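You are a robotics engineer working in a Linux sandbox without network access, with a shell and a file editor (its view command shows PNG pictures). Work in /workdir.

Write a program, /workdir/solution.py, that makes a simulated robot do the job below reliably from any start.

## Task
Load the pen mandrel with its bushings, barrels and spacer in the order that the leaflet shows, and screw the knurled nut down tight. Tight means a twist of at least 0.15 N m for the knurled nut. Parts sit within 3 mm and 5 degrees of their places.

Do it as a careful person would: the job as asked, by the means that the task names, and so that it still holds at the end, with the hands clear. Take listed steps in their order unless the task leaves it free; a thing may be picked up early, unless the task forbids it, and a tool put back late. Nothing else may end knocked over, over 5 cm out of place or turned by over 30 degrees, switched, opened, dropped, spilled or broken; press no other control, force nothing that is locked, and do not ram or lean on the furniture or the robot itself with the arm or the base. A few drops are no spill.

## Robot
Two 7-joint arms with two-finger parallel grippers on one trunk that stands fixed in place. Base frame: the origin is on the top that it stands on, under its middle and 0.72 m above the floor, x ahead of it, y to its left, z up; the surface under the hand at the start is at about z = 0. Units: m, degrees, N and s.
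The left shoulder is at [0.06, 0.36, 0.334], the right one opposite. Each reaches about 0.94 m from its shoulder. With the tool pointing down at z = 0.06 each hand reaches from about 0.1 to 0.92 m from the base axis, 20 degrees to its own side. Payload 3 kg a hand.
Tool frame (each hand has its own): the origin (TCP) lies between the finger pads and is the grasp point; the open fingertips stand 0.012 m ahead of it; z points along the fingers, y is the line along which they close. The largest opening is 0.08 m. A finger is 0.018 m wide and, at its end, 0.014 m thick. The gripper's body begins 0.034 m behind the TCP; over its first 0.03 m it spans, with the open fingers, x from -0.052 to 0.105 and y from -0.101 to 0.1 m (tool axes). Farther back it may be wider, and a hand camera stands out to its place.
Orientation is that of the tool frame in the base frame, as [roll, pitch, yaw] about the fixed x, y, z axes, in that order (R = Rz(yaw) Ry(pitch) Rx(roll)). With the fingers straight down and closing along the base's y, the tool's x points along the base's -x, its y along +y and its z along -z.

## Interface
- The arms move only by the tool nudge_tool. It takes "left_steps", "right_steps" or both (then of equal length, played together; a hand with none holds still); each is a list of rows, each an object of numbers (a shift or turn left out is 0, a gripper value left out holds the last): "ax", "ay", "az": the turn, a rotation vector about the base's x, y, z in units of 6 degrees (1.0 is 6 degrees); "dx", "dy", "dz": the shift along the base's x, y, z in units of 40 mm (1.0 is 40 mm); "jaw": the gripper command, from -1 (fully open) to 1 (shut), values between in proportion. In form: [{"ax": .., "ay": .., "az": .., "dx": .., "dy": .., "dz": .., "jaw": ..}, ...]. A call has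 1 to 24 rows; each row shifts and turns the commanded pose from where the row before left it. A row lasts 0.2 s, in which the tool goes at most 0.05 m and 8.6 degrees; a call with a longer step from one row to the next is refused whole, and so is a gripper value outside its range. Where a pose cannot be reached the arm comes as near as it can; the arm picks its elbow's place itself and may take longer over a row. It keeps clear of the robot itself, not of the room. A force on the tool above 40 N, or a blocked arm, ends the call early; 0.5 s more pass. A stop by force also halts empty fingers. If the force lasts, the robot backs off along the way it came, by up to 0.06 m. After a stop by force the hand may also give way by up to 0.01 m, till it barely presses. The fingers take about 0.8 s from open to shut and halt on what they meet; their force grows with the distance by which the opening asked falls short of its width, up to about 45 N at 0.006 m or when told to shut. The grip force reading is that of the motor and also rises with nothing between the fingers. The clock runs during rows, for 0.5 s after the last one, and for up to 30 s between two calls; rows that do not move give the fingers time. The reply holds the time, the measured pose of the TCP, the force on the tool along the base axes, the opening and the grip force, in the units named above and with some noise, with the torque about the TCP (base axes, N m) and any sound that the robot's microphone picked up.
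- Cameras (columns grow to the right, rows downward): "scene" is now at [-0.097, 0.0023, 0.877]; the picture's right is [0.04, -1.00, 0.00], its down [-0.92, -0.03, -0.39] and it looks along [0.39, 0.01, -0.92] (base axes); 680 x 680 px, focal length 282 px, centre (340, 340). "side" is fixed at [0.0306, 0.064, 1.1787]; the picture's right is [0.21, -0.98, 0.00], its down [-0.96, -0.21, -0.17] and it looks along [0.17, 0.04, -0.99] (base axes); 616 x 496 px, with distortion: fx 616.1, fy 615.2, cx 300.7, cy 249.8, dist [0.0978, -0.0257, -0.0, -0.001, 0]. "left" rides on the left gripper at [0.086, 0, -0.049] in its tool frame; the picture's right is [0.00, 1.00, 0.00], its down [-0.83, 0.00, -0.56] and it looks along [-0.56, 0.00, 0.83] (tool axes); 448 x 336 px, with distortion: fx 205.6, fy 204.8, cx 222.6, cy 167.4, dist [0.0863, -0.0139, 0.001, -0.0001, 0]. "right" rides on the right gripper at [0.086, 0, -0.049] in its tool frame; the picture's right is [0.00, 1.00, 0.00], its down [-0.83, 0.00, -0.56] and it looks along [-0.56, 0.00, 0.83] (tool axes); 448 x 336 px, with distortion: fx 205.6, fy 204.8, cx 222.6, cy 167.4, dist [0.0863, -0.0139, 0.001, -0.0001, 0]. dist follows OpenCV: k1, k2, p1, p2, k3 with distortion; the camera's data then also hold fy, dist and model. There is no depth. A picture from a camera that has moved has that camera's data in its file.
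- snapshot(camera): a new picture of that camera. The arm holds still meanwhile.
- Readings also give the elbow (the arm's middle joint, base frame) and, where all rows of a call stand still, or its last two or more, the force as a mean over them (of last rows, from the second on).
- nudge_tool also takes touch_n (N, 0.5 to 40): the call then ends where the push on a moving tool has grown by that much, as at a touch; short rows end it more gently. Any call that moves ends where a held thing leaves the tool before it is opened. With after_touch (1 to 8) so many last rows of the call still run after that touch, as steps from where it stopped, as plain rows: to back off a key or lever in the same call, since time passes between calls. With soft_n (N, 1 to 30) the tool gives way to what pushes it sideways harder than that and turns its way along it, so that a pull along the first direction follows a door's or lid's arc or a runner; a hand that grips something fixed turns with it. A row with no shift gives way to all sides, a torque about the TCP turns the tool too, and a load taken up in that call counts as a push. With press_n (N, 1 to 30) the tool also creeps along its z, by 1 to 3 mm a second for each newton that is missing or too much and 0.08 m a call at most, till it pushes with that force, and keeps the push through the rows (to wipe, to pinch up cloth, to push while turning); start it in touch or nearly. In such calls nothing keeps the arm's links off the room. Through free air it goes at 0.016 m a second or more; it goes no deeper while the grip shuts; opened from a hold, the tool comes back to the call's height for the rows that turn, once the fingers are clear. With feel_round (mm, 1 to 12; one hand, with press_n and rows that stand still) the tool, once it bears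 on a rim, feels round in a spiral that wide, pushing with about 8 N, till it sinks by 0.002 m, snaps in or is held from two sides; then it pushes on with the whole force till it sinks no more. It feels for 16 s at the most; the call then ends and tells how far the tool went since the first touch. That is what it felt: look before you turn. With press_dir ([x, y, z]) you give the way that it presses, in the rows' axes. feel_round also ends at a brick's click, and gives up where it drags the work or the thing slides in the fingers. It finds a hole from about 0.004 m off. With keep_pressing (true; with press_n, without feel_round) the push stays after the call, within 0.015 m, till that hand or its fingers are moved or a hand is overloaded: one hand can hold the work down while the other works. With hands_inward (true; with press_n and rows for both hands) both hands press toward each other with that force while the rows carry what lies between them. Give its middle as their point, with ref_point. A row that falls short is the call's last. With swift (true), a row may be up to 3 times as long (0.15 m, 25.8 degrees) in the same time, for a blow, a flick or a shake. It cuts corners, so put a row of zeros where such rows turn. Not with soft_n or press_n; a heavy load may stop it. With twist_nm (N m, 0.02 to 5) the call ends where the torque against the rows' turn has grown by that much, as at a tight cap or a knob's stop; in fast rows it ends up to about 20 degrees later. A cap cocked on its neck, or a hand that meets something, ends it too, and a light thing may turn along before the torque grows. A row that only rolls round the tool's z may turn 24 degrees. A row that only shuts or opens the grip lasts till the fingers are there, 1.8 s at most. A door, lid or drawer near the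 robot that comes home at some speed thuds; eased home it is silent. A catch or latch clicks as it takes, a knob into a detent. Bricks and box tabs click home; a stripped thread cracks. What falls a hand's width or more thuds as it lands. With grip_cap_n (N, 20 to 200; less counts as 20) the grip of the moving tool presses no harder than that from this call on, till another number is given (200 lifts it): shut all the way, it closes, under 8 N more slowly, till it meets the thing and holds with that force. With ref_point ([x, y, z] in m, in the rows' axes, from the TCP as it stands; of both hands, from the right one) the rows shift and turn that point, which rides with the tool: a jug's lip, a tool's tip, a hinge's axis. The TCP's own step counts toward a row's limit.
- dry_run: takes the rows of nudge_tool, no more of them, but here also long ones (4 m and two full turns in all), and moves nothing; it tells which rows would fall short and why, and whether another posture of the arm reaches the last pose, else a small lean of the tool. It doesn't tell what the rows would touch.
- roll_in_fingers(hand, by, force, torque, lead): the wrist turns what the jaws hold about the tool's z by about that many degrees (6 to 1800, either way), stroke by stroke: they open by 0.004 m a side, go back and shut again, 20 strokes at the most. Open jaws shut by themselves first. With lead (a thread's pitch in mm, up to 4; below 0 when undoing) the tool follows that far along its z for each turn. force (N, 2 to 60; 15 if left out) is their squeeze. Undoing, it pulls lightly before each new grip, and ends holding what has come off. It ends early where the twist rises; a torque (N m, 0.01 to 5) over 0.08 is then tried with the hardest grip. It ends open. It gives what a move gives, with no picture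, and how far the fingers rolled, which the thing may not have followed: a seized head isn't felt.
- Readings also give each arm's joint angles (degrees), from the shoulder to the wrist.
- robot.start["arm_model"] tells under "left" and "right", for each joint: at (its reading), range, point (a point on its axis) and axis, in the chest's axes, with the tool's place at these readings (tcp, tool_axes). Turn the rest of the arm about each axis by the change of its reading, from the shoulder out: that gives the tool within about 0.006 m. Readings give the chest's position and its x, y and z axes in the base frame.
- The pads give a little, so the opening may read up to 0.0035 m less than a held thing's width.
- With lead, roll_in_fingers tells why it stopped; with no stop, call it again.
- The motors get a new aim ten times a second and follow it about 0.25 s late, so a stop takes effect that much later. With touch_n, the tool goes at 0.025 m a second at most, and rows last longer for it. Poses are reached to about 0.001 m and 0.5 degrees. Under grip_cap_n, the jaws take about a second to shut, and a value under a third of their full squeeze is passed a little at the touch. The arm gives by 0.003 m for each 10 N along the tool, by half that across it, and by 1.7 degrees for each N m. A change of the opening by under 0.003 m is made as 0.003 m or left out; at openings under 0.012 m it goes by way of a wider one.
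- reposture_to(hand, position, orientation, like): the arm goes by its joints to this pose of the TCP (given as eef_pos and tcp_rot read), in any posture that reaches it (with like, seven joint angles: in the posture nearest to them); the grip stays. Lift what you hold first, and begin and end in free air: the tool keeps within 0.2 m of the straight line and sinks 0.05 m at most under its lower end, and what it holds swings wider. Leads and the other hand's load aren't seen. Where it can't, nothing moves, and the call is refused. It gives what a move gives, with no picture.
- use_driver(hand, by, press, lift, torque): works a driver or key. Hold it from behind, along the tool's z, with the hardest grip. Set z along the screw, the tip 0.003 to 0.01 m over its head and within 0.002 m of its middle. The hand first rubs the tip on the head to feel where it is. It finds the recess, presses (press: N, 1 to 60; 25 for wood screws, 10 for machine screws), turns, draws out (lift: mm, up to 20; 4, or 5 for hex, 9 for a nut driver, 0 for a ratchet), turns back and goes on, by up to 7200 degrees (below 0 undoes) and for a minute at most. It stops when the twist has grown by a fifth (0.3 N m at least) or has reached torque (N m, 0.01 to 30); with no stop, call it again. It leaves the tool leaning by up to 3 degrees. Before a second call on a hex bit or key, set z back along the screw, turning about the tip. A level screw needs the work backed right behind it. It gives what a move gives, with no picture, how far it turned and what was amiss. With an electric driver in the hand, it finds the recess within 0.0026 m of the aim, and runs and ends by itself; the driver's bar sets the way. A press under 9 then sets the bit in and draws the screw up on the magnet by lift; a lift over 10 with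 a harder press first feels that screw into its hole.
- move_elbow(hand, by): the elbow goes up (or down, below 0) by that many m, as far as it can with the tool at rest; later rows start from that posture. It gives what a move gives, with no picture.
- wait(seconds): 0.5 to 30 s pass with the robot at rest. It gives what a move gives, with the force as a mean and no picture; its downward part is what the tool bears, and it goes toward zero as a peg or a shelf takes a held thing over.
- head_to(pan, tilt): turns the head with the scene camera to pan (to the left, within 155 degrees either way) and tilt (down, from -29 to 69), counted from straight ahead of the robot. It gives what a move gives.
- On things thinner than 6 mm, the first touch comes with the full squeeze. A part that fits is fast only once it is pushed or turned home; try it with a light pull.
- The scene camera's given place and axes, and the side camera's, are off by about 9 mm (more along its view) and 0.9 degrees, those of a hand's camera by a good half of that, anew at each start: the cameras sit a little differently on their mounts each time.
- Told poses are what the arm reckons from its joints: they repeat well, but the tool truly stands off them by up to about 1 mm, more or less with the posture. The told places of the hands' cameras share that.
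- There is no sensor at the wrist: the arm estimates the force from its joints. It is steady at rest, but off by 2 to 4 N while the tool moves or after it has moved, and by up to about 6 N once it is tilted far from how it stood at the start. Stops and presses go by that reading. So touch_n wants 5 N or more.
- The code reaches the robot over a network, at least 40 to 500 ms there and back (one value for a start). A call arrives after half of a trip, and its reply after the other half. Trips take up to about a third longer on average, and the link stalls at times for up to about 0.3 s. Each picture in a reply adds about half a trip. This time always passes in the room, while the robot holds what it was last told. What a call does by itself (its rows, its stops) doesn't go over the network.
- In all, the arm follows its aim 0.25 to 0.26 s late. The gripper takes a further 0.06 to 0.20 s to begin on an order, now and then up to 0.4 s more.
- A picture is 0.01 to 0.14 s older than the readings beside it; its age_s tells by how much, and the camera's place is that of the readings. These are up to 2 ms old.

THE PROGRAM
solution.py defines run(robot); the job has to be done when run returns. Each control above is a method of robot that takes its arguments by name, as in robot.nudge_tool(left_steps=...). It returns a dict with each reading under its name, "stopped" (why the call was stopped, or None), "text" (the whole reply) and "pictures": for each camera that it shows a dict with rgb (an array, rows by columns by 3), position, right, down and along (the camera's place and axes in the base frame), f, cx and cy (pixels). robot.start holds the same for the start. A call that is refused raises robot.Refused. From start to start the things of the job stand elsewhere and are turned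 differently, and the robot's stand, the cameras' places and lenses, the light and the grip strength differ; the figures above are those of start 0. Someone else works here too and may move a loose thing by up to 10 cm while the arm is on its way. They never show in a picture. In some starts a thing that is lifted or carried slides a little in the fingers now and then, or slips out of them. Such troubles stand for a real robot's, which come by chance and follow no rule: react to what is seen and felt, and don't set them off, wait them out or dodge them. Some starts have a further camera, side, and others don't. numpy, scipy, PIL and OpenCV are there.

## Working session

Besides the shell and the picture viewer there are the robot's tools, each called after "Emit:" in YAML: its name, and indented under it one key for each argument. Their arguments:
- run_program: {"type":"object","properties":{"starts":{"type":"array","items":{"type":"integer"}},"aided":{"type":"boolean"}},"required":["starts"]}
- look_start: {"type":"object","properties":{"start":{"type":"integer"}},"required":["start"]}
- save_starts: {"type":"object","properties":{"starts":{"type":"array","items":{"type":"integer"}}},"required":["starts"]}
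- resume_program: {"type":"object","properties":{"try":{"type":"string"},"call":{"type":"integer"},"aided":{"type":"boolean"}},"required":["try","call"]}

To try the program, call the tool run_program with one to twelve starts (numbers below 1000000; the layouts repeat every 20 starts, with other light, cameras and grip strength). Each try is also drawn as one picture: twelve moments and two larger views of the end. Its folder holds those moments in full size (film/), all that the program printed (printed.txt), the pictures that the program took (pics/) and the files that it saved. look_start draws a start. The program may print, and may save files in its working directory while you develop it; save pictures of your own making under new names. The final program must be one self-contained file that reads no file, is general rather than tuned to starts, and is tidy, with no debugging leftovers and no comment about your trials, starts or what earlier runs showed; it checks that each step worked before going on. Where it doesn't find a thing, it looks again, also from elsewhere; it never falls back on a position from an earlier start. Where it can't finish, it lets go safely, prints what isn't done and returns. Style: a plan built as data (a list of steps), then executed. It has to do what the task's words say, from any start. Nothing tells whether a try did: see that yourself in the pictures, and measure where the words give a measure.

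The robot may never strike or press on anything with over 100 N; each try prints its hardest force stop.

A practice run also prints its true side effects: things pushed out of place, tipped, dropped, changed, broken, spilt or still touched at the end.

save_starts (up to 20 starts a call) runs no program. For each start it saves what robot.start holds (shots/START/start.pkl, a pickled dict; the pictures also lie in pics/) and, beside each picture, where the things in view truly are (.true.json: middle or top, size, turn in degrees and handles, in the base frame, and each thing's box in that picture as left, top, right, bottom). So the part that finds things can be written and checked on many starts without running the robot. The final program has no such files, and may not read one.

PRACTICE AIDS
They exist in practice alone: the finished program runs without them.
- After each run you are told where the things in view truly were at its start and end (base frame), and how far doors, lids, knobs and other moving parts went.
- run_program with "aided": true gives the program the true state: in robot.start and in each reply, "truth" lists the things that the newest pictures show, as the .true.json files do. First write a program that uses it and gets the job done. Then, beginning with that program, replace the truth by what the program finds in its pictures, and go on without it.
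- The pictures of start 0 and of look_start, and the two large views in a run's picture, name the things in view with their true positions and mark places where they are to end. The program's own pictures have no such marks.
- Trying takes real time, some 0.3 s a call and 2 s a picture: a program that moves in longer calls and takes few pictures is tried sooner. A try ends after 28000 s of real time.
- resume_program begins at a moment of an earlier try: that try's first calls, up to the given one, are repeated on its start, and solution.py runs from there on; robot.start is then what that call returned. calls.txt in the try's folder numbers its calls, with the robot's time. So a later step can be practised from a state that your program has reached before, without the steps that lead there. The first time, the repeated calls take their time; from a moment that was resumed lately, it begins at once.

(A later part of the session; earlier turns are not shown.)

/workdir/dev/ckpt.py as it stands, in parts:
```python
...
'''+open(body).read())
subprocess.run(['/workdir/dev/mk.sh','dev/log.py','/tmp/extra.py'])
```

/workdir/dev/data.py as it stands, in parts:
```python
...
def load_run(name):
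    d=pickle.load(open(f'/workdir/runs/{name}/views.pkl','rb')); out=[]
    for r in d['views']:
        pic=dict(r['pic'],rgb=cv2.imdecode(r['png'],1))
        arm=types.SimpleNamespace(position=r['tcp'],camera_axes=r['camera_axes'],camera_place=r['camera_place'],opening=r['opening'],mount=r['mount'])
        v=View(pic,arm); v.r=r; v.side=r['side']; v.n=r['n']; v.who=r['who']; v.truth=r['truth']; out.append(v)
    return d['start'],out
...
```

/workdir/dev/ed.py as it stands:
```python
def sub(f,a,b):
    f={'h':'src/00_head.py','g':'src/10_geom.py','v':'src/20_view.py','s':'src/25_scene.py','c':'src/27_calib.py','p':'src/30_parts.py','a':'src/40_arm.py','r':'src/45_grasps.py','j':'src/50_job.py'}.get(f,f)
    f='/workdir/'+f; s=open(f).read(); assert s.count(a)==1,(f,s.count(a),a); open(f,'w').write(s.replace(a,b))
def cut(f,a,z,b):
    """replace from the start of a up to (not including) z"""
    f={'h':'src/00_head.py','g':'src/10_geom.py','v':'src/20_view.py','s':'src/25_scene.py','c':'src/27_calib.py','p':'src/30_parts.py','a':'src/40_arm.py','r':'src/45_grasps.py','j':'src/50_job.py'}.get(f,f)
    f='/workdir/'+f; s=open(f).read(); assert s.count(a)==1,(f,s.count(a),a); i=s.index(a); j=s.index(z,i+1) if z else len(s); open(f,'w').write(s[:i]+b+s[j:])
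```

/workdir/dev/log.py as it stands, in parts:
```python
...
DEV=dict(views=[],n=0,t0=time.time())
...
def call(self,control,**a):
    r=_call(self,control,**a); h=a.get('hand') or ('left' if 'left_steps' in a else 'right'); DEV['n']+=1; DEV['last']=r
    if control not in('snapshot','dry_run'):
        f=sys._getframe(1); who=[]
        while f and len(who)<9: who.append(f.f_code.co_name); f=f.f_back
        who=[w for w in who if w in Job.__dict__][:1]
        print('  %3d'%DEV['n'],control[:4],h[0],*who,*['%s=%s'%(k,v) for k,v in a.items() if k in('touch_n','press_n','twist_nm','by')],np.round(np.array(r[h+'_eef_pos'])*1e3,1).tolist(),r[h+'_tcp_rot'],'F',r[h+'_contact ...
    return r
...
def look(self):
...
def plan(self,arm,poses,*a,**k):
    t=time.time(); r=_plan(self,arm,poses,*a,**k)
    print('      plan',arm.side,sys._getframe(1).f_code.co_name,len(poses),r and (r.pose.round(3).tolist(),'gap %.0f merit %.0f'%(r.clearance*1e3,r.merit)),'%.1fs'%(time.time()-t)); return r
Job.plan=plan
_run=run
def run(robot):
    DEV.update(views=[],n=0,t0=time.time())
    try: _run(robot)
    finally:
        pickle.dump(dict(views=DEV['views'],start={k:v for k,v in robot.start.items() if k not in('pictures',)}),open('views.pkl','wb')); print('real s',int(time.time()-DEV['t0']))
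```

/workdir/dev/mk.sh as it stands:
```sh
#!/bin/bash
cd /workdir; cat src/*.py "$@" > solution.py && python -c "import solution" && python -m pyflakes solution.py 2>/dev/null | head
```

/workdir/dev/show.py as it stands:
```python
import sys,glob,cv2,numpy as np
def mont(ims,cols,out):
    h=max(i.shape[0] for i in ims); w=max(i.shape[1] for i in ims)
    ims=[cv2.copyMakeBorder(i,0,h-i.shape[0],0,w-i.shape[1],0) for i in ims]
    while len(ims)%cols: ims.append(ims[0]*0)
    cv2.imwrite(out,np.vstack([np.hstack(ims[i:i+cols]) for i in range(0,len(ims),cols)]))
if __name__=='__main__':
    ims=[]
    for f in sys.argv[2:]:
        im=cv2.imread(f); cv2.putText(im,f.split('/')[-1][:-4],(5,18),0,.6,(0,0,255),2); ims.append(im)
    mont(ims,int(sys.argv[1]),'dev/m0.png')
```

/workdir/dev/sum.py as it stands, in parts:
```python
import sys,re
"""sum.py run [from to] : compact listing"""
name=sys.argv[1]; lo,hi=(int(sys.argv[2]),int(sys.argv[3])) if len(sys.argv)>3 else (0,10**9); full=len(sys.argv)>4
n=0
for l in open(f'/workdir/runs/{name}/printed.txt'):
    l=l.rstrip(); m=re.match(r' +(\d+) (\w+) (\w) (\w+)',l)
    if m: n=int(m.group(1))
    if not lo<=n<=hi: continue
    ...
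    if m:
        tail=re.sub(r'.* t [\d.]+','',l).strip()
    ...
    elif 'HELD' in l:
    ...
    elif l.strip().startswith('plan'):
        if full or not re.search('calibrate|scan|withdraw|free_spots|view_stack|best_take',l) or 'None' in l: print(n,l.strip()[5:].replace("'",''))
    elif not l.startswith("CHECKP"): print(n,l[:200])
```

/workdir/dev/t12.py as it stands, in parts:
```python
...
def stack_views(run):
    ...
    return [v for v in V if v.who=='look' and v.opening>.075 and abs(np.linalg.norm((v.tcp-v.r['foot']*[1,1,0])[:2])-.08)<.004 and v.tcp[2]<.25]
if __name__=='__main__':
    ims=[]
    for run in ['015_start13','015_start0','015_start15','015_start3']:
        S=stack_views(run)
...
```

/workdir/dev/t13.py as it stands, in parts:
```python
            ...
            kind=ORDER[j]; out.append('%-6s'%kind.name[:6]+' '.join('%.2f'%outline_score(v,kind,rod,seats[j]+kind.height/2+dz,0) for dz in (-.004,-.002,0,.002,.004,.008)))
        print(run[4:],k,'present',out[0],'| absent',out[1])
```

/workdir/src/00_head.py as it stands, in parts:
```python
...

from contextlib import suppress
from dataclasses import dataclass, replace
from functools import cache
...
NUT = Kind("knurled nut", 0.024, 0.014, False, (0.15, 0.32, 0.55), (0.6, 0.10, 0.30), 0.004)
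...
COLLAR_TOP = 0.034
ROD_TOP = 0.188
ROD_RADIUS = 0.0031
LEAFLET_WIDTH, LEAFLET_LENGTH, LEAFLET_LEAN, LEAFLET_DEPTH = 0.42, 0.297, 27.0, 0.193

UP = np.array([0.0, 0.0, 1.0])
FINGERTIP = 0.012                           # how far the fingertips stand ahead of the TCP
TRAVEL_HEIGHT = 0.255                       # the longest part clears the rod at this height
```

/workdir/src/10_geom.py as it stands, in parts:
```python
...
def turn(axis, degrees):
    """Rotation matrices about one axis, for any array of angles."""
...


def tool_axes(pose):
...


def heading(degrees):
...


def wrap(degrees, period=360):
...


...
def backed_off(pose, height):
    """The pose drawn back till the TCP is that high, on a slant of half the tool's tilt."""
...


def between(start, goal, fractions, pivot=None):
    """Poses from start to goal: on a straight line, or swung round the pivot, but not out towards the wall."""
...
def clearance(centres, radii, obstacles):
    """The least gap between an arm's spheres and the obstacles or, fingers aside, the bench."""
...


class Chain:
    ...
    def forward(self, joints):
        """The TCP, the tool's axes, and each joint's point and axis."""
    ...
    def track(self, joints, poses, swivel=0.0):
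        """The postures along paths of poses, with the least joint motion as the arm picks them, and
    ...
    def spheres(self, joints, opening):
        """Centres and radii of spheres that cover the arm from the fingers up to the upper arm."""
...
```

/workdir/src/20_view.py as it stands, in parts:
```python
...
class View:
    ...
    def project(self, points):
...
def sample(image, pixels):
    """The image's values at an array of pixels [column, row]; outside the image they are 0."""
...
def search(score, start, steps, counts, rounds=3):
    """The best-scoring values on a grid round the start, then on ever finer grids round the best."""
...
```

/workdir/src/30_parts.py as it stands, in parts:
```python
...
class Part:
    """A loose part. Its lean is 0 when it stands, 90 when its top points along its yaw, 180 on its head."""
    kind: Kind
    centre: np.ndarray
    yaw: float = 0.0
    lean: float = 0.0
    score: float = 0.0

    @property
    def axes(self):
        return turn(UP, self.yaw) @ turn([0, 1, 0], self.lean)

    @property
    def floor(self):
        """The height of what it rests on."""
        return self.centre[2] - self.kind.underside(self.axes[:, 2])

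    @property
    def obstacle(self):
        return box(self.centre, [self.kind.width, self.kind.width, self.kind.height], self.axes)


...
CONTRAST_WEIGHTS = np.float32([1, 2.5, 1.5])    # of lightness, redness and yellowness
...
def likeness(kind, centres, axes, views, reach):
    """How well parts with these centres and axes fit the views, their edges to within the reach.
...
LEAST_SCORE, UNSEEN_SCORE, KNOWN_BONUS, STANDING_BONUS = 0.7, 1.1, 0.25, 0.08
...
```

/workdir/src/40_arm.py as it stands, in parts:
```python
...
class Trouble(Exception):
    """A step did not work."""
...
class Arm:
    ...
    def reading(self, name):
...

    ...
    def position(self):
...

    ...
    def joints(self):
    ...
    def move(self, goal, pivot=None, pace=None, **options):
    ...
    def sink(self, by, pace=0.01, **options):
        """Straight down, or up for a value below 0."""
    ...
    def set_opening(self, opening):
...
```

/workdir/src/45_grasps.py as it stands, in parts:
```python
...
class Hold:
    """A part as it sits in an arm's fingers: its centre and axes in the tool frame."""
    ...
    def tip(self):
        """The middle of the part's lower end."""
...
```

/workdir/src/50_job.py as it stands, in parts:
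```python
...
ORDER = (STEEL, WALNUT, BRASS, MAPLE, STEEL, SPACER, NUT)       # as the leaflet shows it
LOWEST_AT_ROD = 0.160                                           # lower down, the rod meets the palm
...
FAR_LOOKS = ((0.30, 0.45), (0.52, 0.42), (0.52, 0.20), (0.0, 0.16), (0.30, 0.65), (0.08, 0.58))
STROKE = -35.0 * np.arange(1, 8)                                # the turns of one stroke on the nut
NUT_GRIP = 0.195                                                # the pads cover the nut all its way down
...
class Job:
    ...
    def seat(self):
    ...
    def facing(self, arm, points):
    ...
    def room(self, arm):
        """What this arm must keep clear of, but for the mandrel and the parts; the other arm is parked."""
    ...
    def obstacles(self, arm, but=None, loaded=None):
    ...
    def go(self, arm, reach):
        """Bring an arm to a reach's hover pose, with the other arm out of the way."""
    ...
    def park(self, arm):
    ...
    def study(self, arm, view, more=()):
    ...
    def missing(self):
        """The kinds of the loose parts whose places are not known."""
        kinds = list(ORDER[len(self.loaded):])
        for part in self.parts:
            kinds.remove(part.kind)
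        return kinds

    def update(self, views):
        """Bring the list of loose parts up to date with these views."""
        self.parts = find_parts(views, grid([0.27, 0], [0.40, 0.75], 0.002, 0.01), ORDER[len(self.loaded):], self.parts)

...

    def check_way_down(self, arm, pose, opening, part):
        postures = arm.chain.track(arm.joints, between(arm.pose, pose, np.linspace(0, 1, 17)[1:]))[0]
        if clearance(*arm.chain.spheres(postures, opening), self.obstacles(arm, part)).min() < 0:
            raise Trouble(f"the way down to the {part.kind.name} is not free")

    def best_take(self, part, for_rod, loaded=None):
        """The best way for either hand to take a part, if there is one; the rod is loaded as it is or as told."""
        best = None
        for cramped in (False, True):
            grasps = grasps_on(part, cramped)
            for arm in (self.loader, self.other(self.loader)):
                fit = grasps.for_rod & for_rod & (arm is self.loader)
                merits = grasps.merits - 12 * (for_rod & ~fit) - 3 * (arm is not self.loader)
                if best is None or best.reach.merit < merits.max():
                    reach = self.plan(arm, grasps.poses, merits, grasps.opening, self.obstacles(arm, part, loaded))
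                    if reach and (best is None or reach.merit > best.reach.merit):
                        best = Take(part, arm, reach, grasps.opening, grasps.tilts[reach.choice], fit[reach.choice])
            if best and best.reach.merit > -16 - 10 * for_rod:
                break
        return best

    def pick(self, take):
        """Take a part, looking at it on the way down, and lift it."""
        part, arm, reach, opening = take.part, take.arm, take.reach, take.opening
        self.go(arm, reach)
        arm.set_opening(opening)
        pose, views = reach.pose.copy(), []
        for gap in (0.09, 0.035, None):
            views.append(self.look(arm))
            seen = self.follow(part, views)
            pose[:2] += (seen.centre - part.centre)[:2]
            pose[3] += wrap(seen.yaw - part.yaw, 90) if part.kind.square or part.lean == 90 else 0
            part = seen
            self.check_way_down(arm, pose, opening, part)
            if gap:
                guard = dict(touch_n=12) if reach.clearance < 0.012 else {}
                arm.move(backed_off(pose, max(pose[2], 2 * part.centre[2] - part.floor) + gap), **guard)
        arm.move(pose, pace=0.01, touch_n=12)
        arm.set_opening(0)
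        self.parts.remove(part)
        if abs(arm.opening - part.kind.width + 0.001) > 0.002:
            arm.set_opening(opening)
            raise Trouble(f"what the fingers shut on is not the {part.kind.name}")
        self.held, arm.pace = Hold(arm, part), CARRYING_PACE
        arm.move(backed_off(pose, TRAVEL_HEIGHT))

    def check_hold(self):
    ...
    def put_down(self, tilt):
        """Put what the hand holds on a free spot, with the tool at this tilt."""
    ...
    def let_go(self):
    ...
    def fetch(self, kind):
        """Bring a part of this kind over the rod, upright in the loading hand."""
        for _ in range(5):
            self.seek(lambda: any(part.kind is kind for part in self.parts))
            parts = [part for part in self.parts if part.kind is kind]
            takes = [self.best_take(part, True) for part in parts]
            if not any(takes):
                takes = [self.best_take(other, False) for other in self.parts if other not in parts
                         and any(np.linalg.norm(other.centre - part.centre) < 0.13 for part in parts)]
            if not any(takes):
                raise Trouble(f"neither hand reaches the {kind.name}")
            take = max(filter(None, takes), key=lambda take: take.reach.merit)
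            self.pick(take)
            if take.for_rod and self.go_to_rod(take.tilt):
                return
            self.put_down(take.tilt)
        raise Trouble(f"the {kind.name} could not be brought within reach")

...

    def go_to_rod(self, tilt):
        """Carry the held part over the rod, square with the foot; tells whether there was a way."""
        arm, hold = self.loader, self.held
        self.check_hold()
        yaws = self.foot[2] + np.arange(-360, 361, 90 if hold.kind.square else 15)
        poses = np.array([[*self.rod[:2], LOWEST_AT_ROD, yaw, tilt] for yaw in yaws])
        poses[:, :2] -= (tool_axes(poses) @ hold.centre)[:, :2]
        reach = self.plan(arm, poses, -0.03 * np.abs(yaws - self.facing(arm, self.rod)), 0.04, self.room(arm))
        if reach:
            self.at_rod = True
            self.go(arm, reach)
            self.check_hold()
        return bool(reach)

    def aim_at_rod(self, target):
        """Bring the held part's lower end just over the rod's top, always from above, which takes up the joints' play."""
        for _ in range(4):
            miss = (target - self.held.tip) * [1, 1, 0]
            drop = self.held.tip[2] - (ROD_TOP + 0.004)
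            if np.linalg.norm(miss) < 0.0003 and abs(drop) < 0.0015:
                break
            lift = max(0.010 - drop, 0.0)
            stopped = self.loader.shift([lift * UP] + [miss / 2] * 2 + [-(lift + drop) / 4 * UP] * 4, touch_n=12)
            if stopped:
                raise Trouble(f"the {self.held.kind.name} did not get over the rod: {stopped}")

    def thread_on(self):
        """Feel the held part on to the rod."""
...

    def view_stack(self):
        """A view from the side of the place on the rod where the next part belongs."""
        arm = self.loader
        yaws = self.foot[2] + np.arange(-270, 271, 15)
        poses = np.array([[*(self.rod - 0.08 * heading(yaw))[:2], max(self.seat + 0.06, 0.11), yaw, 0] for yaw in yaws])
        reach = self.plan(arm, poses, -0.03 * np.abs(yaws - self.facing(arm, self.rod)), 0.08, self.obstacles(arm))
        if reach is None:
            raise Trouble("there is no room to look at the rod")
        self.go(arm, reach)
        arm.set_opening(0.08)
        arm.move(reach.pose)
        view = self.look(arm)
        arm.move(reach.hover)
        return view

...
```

```bash
cd /workdir; cat > dev/t14.py <<'EOF'
from t12 import *
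def edges(view,rod,low,high):
    across=np.cross(UP,view.place-rod); across/=np.linalg.norm(across)
    offsets=np.arange(-36,37)*0.0005
    pts=rod+offsets[:,None,None]*across+np.linspace(low,high,12)[:,None]*UP
    col=sample(view.layers,view.project(pts))[...,:3]
    step=np.sqrt((col[4:]-col[:-4])**2@CONTRAST_WEIGHTS**2)
    return offsets[2:-2],np.median(step,1)
def sides(o,s,lo,hi):
    return np.array([s[(sg*o>=lo)&(sg*o<=hi)].max() for sg in (1,-1)])
if __name__=='__main__':
  for run in ['015_start13','015_start0','015_start15','015_start3']:
    S=stack_views(run)
    for v in S[:6]:
        v.study([]); k=len(v.r['loaded']); rod=v.r['foot']*[1,1,0]; seats=COLLAR_TOP+np.r_[0,np.cumsum([x.height for x in ORDER])]
        out=[]
        for j in (k,k+1):
            kind=ORDER[j]; o,s=edges(v,rod,seats[j]+.002,min(seats[j+1]-.001,.188))
            out.append('%-6s part %s rod %s'%(kind.name[:6],sides(o,s,kind.width/2-.001,kind.width/2*(1.42 if kind.square else 1)+.001).round(2),sides(o,s,.002,.004).round(2)))
        print(run[4:],k,'present',out[0],'| absent',out[1])
EOF
cd dev; python t14.py
```

```text
start13 0 present steel  part [0.41 0.21] rod [0.16 0.38] | absent long w part [0.05 0.03] rod [0.3  0.19]
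start13 1 present long w part [1.04 0.59] rod [0.13 0.08] | absent brass  part [0. 0.] rod [0. 0.]
start13 2 present brass  part [0.97 0.92] rod [0.27 0.2 ] | absent short  part [0.04 0.03] rod [0.24 0.3 ]
start13 3 present short  part [0.43 0.57] rod [0.05 0.09] | absent steel  part [0.06 0.04] rod [0.3  0.21]
start13 4 present steel  part [0.25 0.21] rod [0.16 0.17] | absent spacer part [0.04 0.03] rod [0.44 0.63]
start13 5 present spacer part [0.79 0.49] rod [0.13 0.13] | absent knurle part [0.02 0.04] rod [0.32 0.46]
start0 0 present steel  part [0.41 0.39] rod [0.17 0.12] | absent long w part [0.04 0.03] rod [0.32 0.27]
start0 1 present long w part [1.02 0.6 ] rod [0.12 0.08] | absent brass  part [0.01 0.02] rod [0.1  0.08]
start0 2 present brass  part [0.95 0.8 ] rod [0.25 0.22] | absent short  part [0.03 0.04] rod [0.32 0.19]
start0 3 present short  part [0.5  0.64] rod [0.1  0.03] | absent steel  part [0.04 0.08] rod [0.52 0.24]
start0 4 present steel  part [0.31 0.29] rod [0.17 0.1 ] | absent spacer part [0.04 0.03] rod [0.43 0.87]
start0 5 present spacer part [0.7 0.7] rod [0.1  0.09] | absent knurle part [0.03 0.03] rod [0.4  0.83]
start15 0 present steel  part [0.38 0.34] rod [0.13 0.15] | absent long w part [0.18 0.08] rod [0.52 0.2 ]
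start15 1 present long w part [0.48 1.08] rod [0.09 0.11] | absent brass  part [0. 0.] rod [0. 0.]
start15 2 present brass  part [0.83 0.8 ] rod [0.21 0.22] | absent short  part [0.03 0.04] rod [0.24 0.31]
start15 3 present short  part [0.66 0.37] rod [0.08 0.05] | absent steel  part [0.12 0.06] rod [0.26 0.36]
start15 4 present steel  part [0.28 0.21] rod [0.08 0.25] | absent spacer part [0.05 0.04] rod [0.57 0.45]
start15 5 present spacer part [0.57 0.69] rod [0.15 0.15] | absent knurle part [0.03 0.03] rod [0.6  0.37]
start3 0 present steel  part [0.33 0.32] rod [0.18 0.15] | absent long w part [0.06 0.05] rod [0.31 0.21]
start3 1 present long w part [1.08 1.09] rod [0.15 0.07] | absent brass  part [0. 0.] rod [0. 0.]
start3 2 present brass  part [0.92 0.92] rod [0.19 0.22] | absent short  part [0.03 0.05] rod [0.4  0.35]
start3 3 present short  part [0.61 0.38] rod [0.07 0.09] | absent steel  part [0.05 0.04] rod [0.25 0.35]
start3 4 present steel  part [0.27 0.22] rod [0.11 0.17] | absent spacer part [0.04 0.03] rod [0.57 0.46]
start3 5 present spacer part [0.63 0.97] rod [0.14 0.1 ] | absent knurle part [0.05 0.02] rod [0.71 0.49]
```

```bash
cd /workdir; cat > dev/t15.py <<'EOF'
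from data import *
for run in ['025_start0','028_start3']:
    st,V=load_run(run)
    for v in [v for v in V if v.who=='tighten'][:11]:
        v.study([],np.float32(load_run.__globals__.get('B',None) or [4.3,-.2,.1])) if 0 else v.study([])
        rod=v.r['foot']*[1,1,0]
        def score(p): return likeness(NUT,p,np.tile(np.eye(3),(len(p),1,1)),[v],0.0007)
        p,s=search(score,rod+0.19*UP,[.001,.001,.001],[0,0,8],2)
        q,s2=search(score,rod+0.19*UP,[.0007,.0007,.001],[2,2,8],2)
        print(run,v.n,[t['centre'][2] for t in v.truth if 'knurl' in t['name']],'fixed %.4f %.2f'%(p[2],s),'free',(q-rod)*1e3,'%.2f'%s2)
EOF
cd dev; python t15.py
```

```text
025_start0 23 [0.192] fixed 0.1926 1.57 free [ -1.68  -1.26 192.  ] 1.93
025_start0 36 [0.191] fixed 0.1920 1.61 free [ -0.98   0.14 191.6 ] 1.89
025_start0 49 [0.191] fixed 0.1916 1.65 free [ -1.96  -1.26 190.6 ] 1.84
025_start0 62 [0.19] fixed 0.1906 1.59 free [ -1.68  -1.26 190.  ] 1.89
025_start0 75 [0.189] fixed 0.1904 1.64 free [ -0.98  -0.56 190.  ] 1.82
025_start0 88 [0.189] fixed 0.1896 1.49 free [ -1.96  -1.26 188.6 ] 1.85
025_start0 101 [0.188] fixed 0.1886 1.61 free [ -1.68  -1.68 187.6 ] 1.86
025_start0 114 [0.187] fixed 0.1880 1.56 free [ -1.96  -1.26 187.  ] 1.87
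025_start0 127 [0.187] fixed 0.1872 1.52 free [ -1.96  -1.26 186.6 ] 1.83
028_start3 19 [0.192] fixed 0.1928 1.58 free [  1.96   0.   191.6 ] 1.69
028_start3 32 [0.191] fixed 0.1912 1.55 free [  1.4    0.28 191.  ] 1.61
028_start3 45 [0.191] fixed 0.1914 1.56 free [  1.26   0.28 190.6 ] 1.61
028_start3 58 [0.19] fixed 0.1900 1.56 free [  1.26   0.28 189.6 ] 1.63
028_start3 71 [0.189] fixed 0.1900 1.56 free [  1.4    0.28 189.  ] 1.66
028_start3 84 [0.189] fixed 0.1886 1.60 free [  0.98   0.   188.6 ] 1.71
028_start3 97 [0.188] fixed 0.1880 1.61 free [  1.68  -0.28 187.6 ] 1.73
028_start3 110 [0.187] fixed 0.1872 1.57 free [  1.96   0.42 186.6 ] 1.71
028_start3 123 [0.187] fixed 0.1870 1.53 free [  1.26   0.   186.6 ] 1.60
028_start3 136 [0.187] fixed 0.1866 1.61 free [  0.98   0.   186.6 ] 1.67
028_start3 149 [0.187] fixed 0.1866 1.57 free [  1.26   0.   186.6 ] 1.67
```

```bash
cd /workdir; cat > /tmp/e.py <<'EOF'
import sys; sys.path.insert(0,'dev')
from ed import *
sub('h','from contextlib import suppress\n','from collections import Counter\nfrom contextlib import suppress\n')
sub('h','ROD_RADIUS = 0.0031\n','PITCH = 0.001\n')
open('src/30_parts.py','a').write('''

def outline_on_rod(view, kind, lower_end):
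    """The contrast at the fainter of the two flanks that a part would show on the rod in a view from the side."""
    across = np.cross(UP, view.place - lower_end)
    offsets = np.arange(kind.width / 2 - 0.002, kind.width / 2 * (1.42 if kind.square else 1) + 0.0021, 0.0005)
    line = lower_end + np.linspace(0.002, kind.height - 0.001, 12)[:, None] * UP
    points = line + np.multiply.outer([offsets, -offsets], across / np.linalg.norm(across))[:, :, None]
    colours = sample(view.layers, view.project(points))[..., :3]
    contrast = np.sqrt((colours[:, 4:] - colours[:, :-4]) ** 2 @ CONTRAST_WEIGHTS ** 2)
    return np.median(contrast, axis=2).max(1).min()


def nut_height(view, rod):
    """The height of the nut's lower end on the rod, from a view close by; None if the view doesn't show it."""
    centre, score = search(lambda centres: likeness(NUT, centres, np.tile(np.eye(3), (len(centres), 1, 1)), [view], 0.0007),
                           rod + ROD_TOP * UP, [0.001] * 3, [2, 2, 9], 2)
    return centre[2] - NUT.height / 2 if score > LEAST_SCORE else None
''')
cut('j','STROKE = ','PECKS = ','''NUT_START = ROD_TOP - 0.002                                     # where the nut meets the thread
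NUT_GRIP = 0.195                                                # the pads cover the nut all its way down
STROKE = -35.0 * np.arange(1, 8)                                # the stops of one stroke on the nut
TIGHT = 0.15                                                    # N m
OUTLINE_CONTRAST = 0.13                                         # a part shows more, the bare rod less
''')
cut('j','''        kinds = list(ORDER[len(self.loaded):])''','''
    def update(''','''        return list((Counter(ORDER[len(self.loaded):]) - Counter(part.kind for part in self.parts)).elements())
''')
cut('j','''    def check_way_down(''','''    def best_take(''','''    def check_way(self, arm, pose, opening, obstacles):
        postures = arm.chain.track(arm.joints, between(arm.pose, pose, np.linspace(0, 1, 17)[1:]))[0]
        if clearance(*arm.chain.spheres(postures, opening), obstacles).min() < 0:
            raise Trouble(f"the {arm.side} hand's way is not free")

''')
sub('j',"self.check_way_down(arm, pose, opening, part)","self.check_way(arm, pose, opening, self.obstacles(arm, part))")
sub('j','''            if take.for_rod and self.go_to_rod(take.tilt):
                return
''','''            if take.for_rod and self.carry_to_rod(take.tilt):
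                return
''')
cut('j','''    def go_to_rod(''','''    def aim_at_rod(''','''    def reach_for_rod(self, yaw_step, tilt=0, centre=(0, 0, 0)):
        """A reach that brings this point of the loading tool on to the rod, if there is one."""
        arm, yaws = self.loader, self.foot[2] + np.arange(-360, 361, yaw_step)
        poses = np.array([[*self.rod[:2], LOWEST_AT_ROD, yaw, tilt] for yaw in yaws])
        poses[:, :2] -= (tool_axes(poses) @ centre)[:, :2]
        return self.plan(arm, poses, -0.03 * np.abs(yaws - self.facing(arm, self.rod)), 0.04, self.room(arm))

    def carry_to_rod(self, tilt):
        """Carry the held part over the rod, a barrel square with the foot; tells whether there was a way."""
        self.check_hold()
        reach = self.reach_for_rod(90 if self.held.kind.square else 15, tilt, self.held.centre)
        if reach:
            self.at_rod = True
            self.go(self.loader, reach)
            self.check_hold()
        return bool(reach)

''')
cut('j','''    def view_stack(''',None,'''    def is_on_rod(self, kind, height):
        """Look from the side, and in doubt from other sides, whether a part sits on the rod at this height."""
        arm, contrasts = self.loader, []
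        yaws = self.facing(arm, self.rod) + np.arange(-195, 196, 15)
        level = max(height + kind.height / 2 + 0.05, 0.11)
        poses = np.array([[*(self.rod - 0.08 * heading(yaw))[:2], level, yaw, 0] for yaw in yaws])
        merits = -0.03 * np.abs(yaws - yaws.mean())
        for _ in range(3):
            reach = self.plan(arm, poses, merits, 0.08, self.obstacles(arm, loaded=self.loaded + [kind]))
            if reach is None:
                raise Trouble("there is no room to look at the rod")
            merits = merits - 20 * (np.abs(wrap(yaws - reach.pose[3])) < 40)
            self.go(arm, reach)
            arm.set_opening(0.08)
            arm.move(reach.pose)
            contrasts.append(outline_on_rod(self.look(arm), kind, self.rod + height * UP))
            arm.move(reach.hover)
            if abs(np.mean(contrasts) - OUTLINE_CONTRAST) > 0.05:
                break
        return np.mean(contrasts) > OUTLINE_CONTRAST

    def load(self, kind):
        """Put a part on the rod, unless it has slid on to it already, and see that it has gone down to its seat."""
        arm = self.loader
        if not (self.at_rod and self.is_on_rod(kind, self.seat)):
            self.at_rod = False
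            self.fetch(kind)
            self.thread_on()
            arm.sink(min(self.held.tip[2] - self.seat + 0.002, arm.position[2] - LOWEST_AT_ROD), pace=0.005, touch_n=12)
            self.let_go()
            arm.sink(arm.position[2] - TRAVEL_HEIGHT, pace=0.03)
            if not self.is_on_rod(kind, self.seat):
                raise Trouble(f"the {kind.name} is not in its seat")
        self.loaded.append(kind)
        self.at_rod = False

    # -- the nut ---------------------------------------------------------------------------

    def wind_back(self, height):
        """Turn the loading hand back over the rod, till a stroke lies in the middle of its wrist's range."""
        arm = self.loader
        sense = np.sign(arm.chain.forward(arm.joints)[3][6, 2])
        yaw = arm.pose[3] + sense * (arm.chain.limits[6].mean() - arm.joints[6]) - STROKE[-1] / 2
        pose = np.r_[self.rod[:2], height, yaw, 0]
        self.check_way(arm, pose, arm.opening, self.room(arm))
        arm.move(pose)

    def stroke(self):
        """Turn the gripped nut clockwise down the rod; gives the twist that was felt against it at each stop."""
        arm, twists = self.loader, []
        offset, yaw = arm.aim[0] - self.rod, arm.pose[3]
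        self.check_way(arm, arm.pose + [0, 0, 0, STROKE[-1], 0], arm.opening, self.room(arm))
        for angle in STROKE:
            arm.move(np.r_[self.rod + turn(UP, angle) @ offset + PITCH * angle / 360 * UP, yaw + angle, 0])
            twists.append(arm.twist)
        return twists

    def start_nut(self):
        """Press the nut lightly on the rod, turn it, and try with a light pull whether the thread has caught."""
        arm = self.loader
        if self.at_rod and self.is_on_rod(NUT, NUT_START):
            return
        self.at_rod = False
        self.fetch(NUT)
        self.wind_back(TRAVEL_HEIGHT)
        self.check_hold()
        self.aim_at_rod(self.rod)
        arm.sink(0.012, pace=0.002, touch_n=8)
        arm.sink(0.001)
        self.stroke()
        height = arm.position[2]
        arm.sink(-0.004)
        if self.held.lost or arm.position[2] > height + 0.0015:
            raise Trouble("the nut has not caught the thread")
        arm.sink(0.003)
        self.let_go()
        arm.sink(arm.position[2] - TRAVEL_HEIGHT, pace=0.03)

    def tighten(self):
        """Run the nut down stroke by stroke under the hardest grip, till it is tight, and see that it is home.

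        A single reading of the twist is rough, so each stop is averaged over the last four strokes."""
        arm, twists, idle = self.loader, [], []
        reach = self.reach_for_rod(15)
        if reach is None:
            raise Trouble("there is no way to the nut")
        self.go(arm, reach)
        arm.set_opening(NUT.width + 0.013)
        self.wind_back(TRAVEL_HEIGHT)
        while len(twists) < 4 or np.mean(twists[-4:], axis=0).max() - np.mean(idle) < TIGHT:
            if len(twists) == 16:
                raise Trouble("the nut does not get tight")
            self.wind_back(NUT_GRIP)
            idle.append(arm.twist)
            arm.set_opening(0)
            if abs(arm.opening - NUT.width + 0.001) > 0.002:
                raise Trouble("what the fingers shut on is not the nut")
            twists.append(self.stroke())
            arm.set_opening(NUT.width + 0.013)
            idle.append(arm.twist)
        height = nut_height(arm.look().study([], arm.bench), self.rod)
        arm.sink(arm.position[2] - TRAVEL_HEIGHT, pace=0.03)
        if height is None or abs(height - self.seat) > 0.002:
            raise Trouble("the nut is not down on the spacer")
        self.loaded.append(NUT)
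        self.at_rod = False

    # -- troubles and the end --------------------------------------------------------------

    def recover(self):
        """Get the hands up and empty after a trouble, and look what has become of things."""
        arm = self.aimed[0] if self.aimed else None
        if arm is None:
            return
        self.link.call("wait", seconds=2)
        if self.held and self.held.lost:
            self.let_go()
        elif not self.held:
            self.failed.append(self.aimed)
            if arm.reading("finger_force") > 5:
                arm.set_opening(min(arm.opening + 0.014, 0.08))
        if self.at_rod and arm.position[2] < TRAVEL_HEIGHT - 0.005:
            arm.sink(arm.position[2] - TRAVEL_HEIGHT)
        if arm.position[2] < TRAVEL_HEIGHT - 0.005:
            arm.move(backed_off(arm.pose, TRAVEL_HEIGHT))
        if self.held:
            self.put_down(arm.pose[4])
        elif arm.bench is not None:
            self.update([self.look(arm)])

    def clear_away(self):
        for arm in self.arms:
            self.park(arm)

    def give_up(self):
        """Put down what is held, at worst right below the hand, and take the hands away."""
        with suppress(Trouble):
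            self.recover()
        with suppress(Trouble):
            if self.held:
                arm = self.held.arm
                arm.sink(arm.position[2] - FINGERTIP, touch_n=8)
                self.let_go()
                arm.sink(arm.position[2] - TRAVEL_HEIGHT)
            self.clear_away()


@dataclass(frozen=True)
class Step:
    title: str
    action: object
    arguments: tuple = ()
    attempts: int = 4


PLAN = [
    Step("park the arms", Job.park_both),
    Step("find the mandrel and the leaflet", Job.find_mandrel),
    Step("calibrate the hands' cameras", Job.calibrate),
    Step("find the parts", Job.find_all),
    Step("make room round the rod", Job.make_room, attempts=14),
    *[Step(f"load the {kind.name}", Job.load, (kind,), attempts=14) for kind in ORDER[:-1]],
    Step("start the nut on the thread", Job.start_nut, attempts=14),
    Step("screw the nut down tight", Job.tighten, attempts=3),
    Step("take the hands clear", Job.clear_away),
]


def carry_out(job, step):
    """Try a step till it has worked; tells whether it did."""
    for attempt in range(step.attempts):
        try:
            if attempt:
                job.recover()
            step.action(job, *step.arguments)
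            return True
        except Trouble as trouble:
            print(f"Could not {step.title}: {trouble}.")
    return False


def run(robot):
    job = Job(robot)
    for index, step in enumerate(PLAN):
        if not carry_out(job, step):
            job.give_up()
            print("Not done:", "; ".join(step.title for step in PLAN[index:]) + ".")
            return
    print("The mandrel is loaded and the nut is tight.")
''')
sub('a','''    @property
    def pose(self):''','''    @property
    def twist(self):
        """The torque on the tool about the upright, anticlockwise from above."""
        return self.reading("torque")[2]

    @property
    def pose(self):''')
s=open('dev/log.py').read()
s=s.replace("_run=run\n",'''_carry=carry_out
def carry_out(job,step):
    print('STEP',step.title); return _carry(job,step)
_stroke=Job.stroke
def stroke(self):
    t=_stroke(self); print('   twists',np.array(t),self.loader.reading('finger_force'),self.loader.joints); return t
Job.stroke=stroke
_outline=outline_on_rod
def outline_on_rod(*a):
    r=_outline(*a); print('   outline %.2f'%r); return r
_nh=nut_height
def nut_height(*a):
    r=_nh(*a); print('   nut height',r); return r
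_slid=Hold.has_slid
_run=run
''').replace("print('real s',int(time.time()-DEV['t0']))","print('real s',int(time.time()-DEV['t0']),'\\n'+' '*1500+'.')")
open('dev/log.py','w').write(s)
EOF
python /tmp/e.py; sed -i 's/free_spots|view_stack|best_take/free_spots|is_on_rod|best_take/' dev/sum.py; dev/mk.sh dev/log.py; python dev/sum.py 015_start15 262 290 f | cut -c1-200
```

```text
  263 nudg l pick [285.1, -149.9, 50.3] [-179.9, -10.0, 99.9] F [0.9, 1.2, 1.8] Tz 0.03 w 0.0286 t 498.9
  265 nudg l pick touch_n=12 [284.9, -146.8, 14.9] [-179.9, -10.0, 99.9] F [1.8, 1.9, 0.6] Tz 0.02 w 0.0286 t 502.0
  266 nudg l pick [285.0, -146.8, 15.1] [-179.9, -10.0, 99.9] F [1.9, 1.8, 0.8] Tz 0.02 w 0.0151 t 503.1
  267 nudg l pick [288.1, -167.4, 255.4] [180.0, -10.0, 100.0] F [0.1, 1.6, -0.1] Tz -0.09 w 0.0151 t 506.3
267 HELD [0.288, -0.168, 0.246] 169.0 0 off model mm [-0.3 -0.2  0.3]
267 TROUBLE the spacer has moved in the fingers
  269 wait r recover [380.2, -499.8, 379.7] [179.9, 0.0, 155.9] F [1.4, -0.2, 0.8] Tz -0.01 w 0.0801 t 509.3
269 left free_spots 25 ([0.33, 0.095, 0.014, -40.0, 0.0], gap 44 merit -0) 0.3s
269 left free_spots 25 ([0.35, -0.045, 0.014, -40.0, 0.0], gap 46 merit -0) 0.3s
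269 left free_spots 25 ([0.35, 0.015, 0.014, -40.0, 0.0], gap 46 merit -0) 0.3s
269 left free_spots 25 ([0.35, -0.105, 0.014, -60.0, 0.0], gap 35 merit -0) 0.3s
269 left put_down 180 ([0.328, 0.097, 0.017, -45.0, 10.0], gap 41 merit -0) 0.5s
  270 nudg l go [327.7, -40.2, 254.7] [-180.0, -9.7, 116.7] F [-0.7, 0.6, -0.3] Tz 0.0 w 0.0 t 512.9 heard: thud | stopped in row 7 (left hand): the held thing left the tool
270 TROUBLE the left hand did not get where it was sent: stopped in row 7 (left hand): the held thing left the tool
  271 wait r recover [379.9, -500.0, 379.5] [179.9, 0.0, 155.9] F [-0.1, 0.4, 0.0] Tz -0.03 w 0.0801 t 515.6
  272 nudg l let_go [327.8, -40.0, 254.7] [-180.0, -9.7, 116.7] F [0.6, 1.2, -0.2] Tz -0.11 w 0.03 t 516.9
272 left best_take 231 ([0.346, 0.036, 0.016, -103.5, 50.0], gap 8 merit -36) 0.9s
272 right best_take 231 ([0.346, 0.036, 0.016, 256.5, -30.0], gap 8 merit -38) 0.7s
272 left best_take 4347 ([0.346, 0.036, 0.016, -103.5, 50.0], gap 8 merit -36) 3.8s
272 right best_take 4347 ([0.346, 0.036, 0.016, 256.5, -30.0], gap 8 merit -38) 5.0s
  274 nudg l go [321.1, -72.1, 254.9] [-179.9, -50.0, 76.7] F [1.3, 2.1, 0.2] Tz 0.16 w 0.03 t 530.2
  275 repo l go [320.2, -72.0, 255.3] [-179.9, -49.9, 76.7] F [1.3, 2.6, 0.6] Tz 0.09 w 0.03 t 531.6
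  276 nudg l pick [320.3, -71.9, 255.2] [-179.9, -49.9, 76.7] F [1.4, 2.6, 0.6] Tz 0.09 w 0.03 t 532.5
  278 nudg l pick touch_n=12 [327.1, -2.8, 106.9] [-179.8, -49.8, 63.7] F [1.0, 2.6, -1.3] Tz 0.01 w 0.03 t 540.6
278 TROUBLE the way down to the spacer is not free
  280 wait r recover [379.9, -500.0, 379.5] [179.9, 0.0, 155.9] F [0.5, 0.2, -0.2] Tz -0.06 w 0.0801 t 544.0
  281 nudg l recover [324.5, -8.7, 123.4] [179.9, -49.9, 63.7] F [1.7, 2.5, -0.9] Tz 0.09 w 0.03 t 545.1 | stopped in row 2 (left hand): the force on the tool passed its limit at 40 N (the readings ar
281 TROUBLE the left hand did not get where it was sent: stopped in row 2 (left hand): the force on the tool passed its limit at 40 N (the readings are from after the stop)
  282 wait r recover [379.9, -500.0, 379.5] [179.9, 0.0, 155.9] F [0.1, 0.1, -0.3] Tz -0.02 w 0.0801 t 547.8
  283 nudg l recover [297.3, -62.6, 255.3] [179.9, -49.9, 63.8] F [1.3, 2.4, 0.2] Tz -0.06 w 0.03 t 549.6
283 left best_take 231 ([0.347, 0.036, 0.016, -103.5, -30.0], gap 8 merit -37) 0.8s
283 right best_take 231 ([0.347, 0.036, 0.016, 256.5, -30.0], gap 8 merit -38) 0.7s
283 left best_take 4347 ([0.347, 0.036, 0.016, -103.5, -30.0], gap 8 merit -37) 3.6s
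283 right best_take 4347 ([0.347, 0.036, 0.016, 256.5, -30.0], gap 8 merit -38) 4.3s
  285 nudg l go [361.8, 98.6, 255.1] [179.8, 30.1, 76.6] F [0.5, -0.3, -0.1] Tz -0.16 w 0.03 t 562.9
  286 repo l go [361.7, 97.9, 254.9] [179.9, 30.1, 76.7] F [0.4, 0.2, 1.6] Tz 0.01 w 0.03 t 564.4
  287 repo l go [361.8, 98.0, 254.9] [179.9, 30.1, 76.7] F [1.1, 0.6, 1.0] Tz -0.05 w 0.03 t 565.9
  288 repo l go [361.5, 98.2, 255.0] [-180.0, 30.1, 76.7] F [0.1, -0.6, 1.1] Tz -0.03 w 0.03 t 567.5
  289 nudg l pick [361.5, 98.1, 255.1] [179.9, 30.0, 76.7] F [0.1, -0.6, 1.0] Tz -0.03 w 0.03 t 568.4
```

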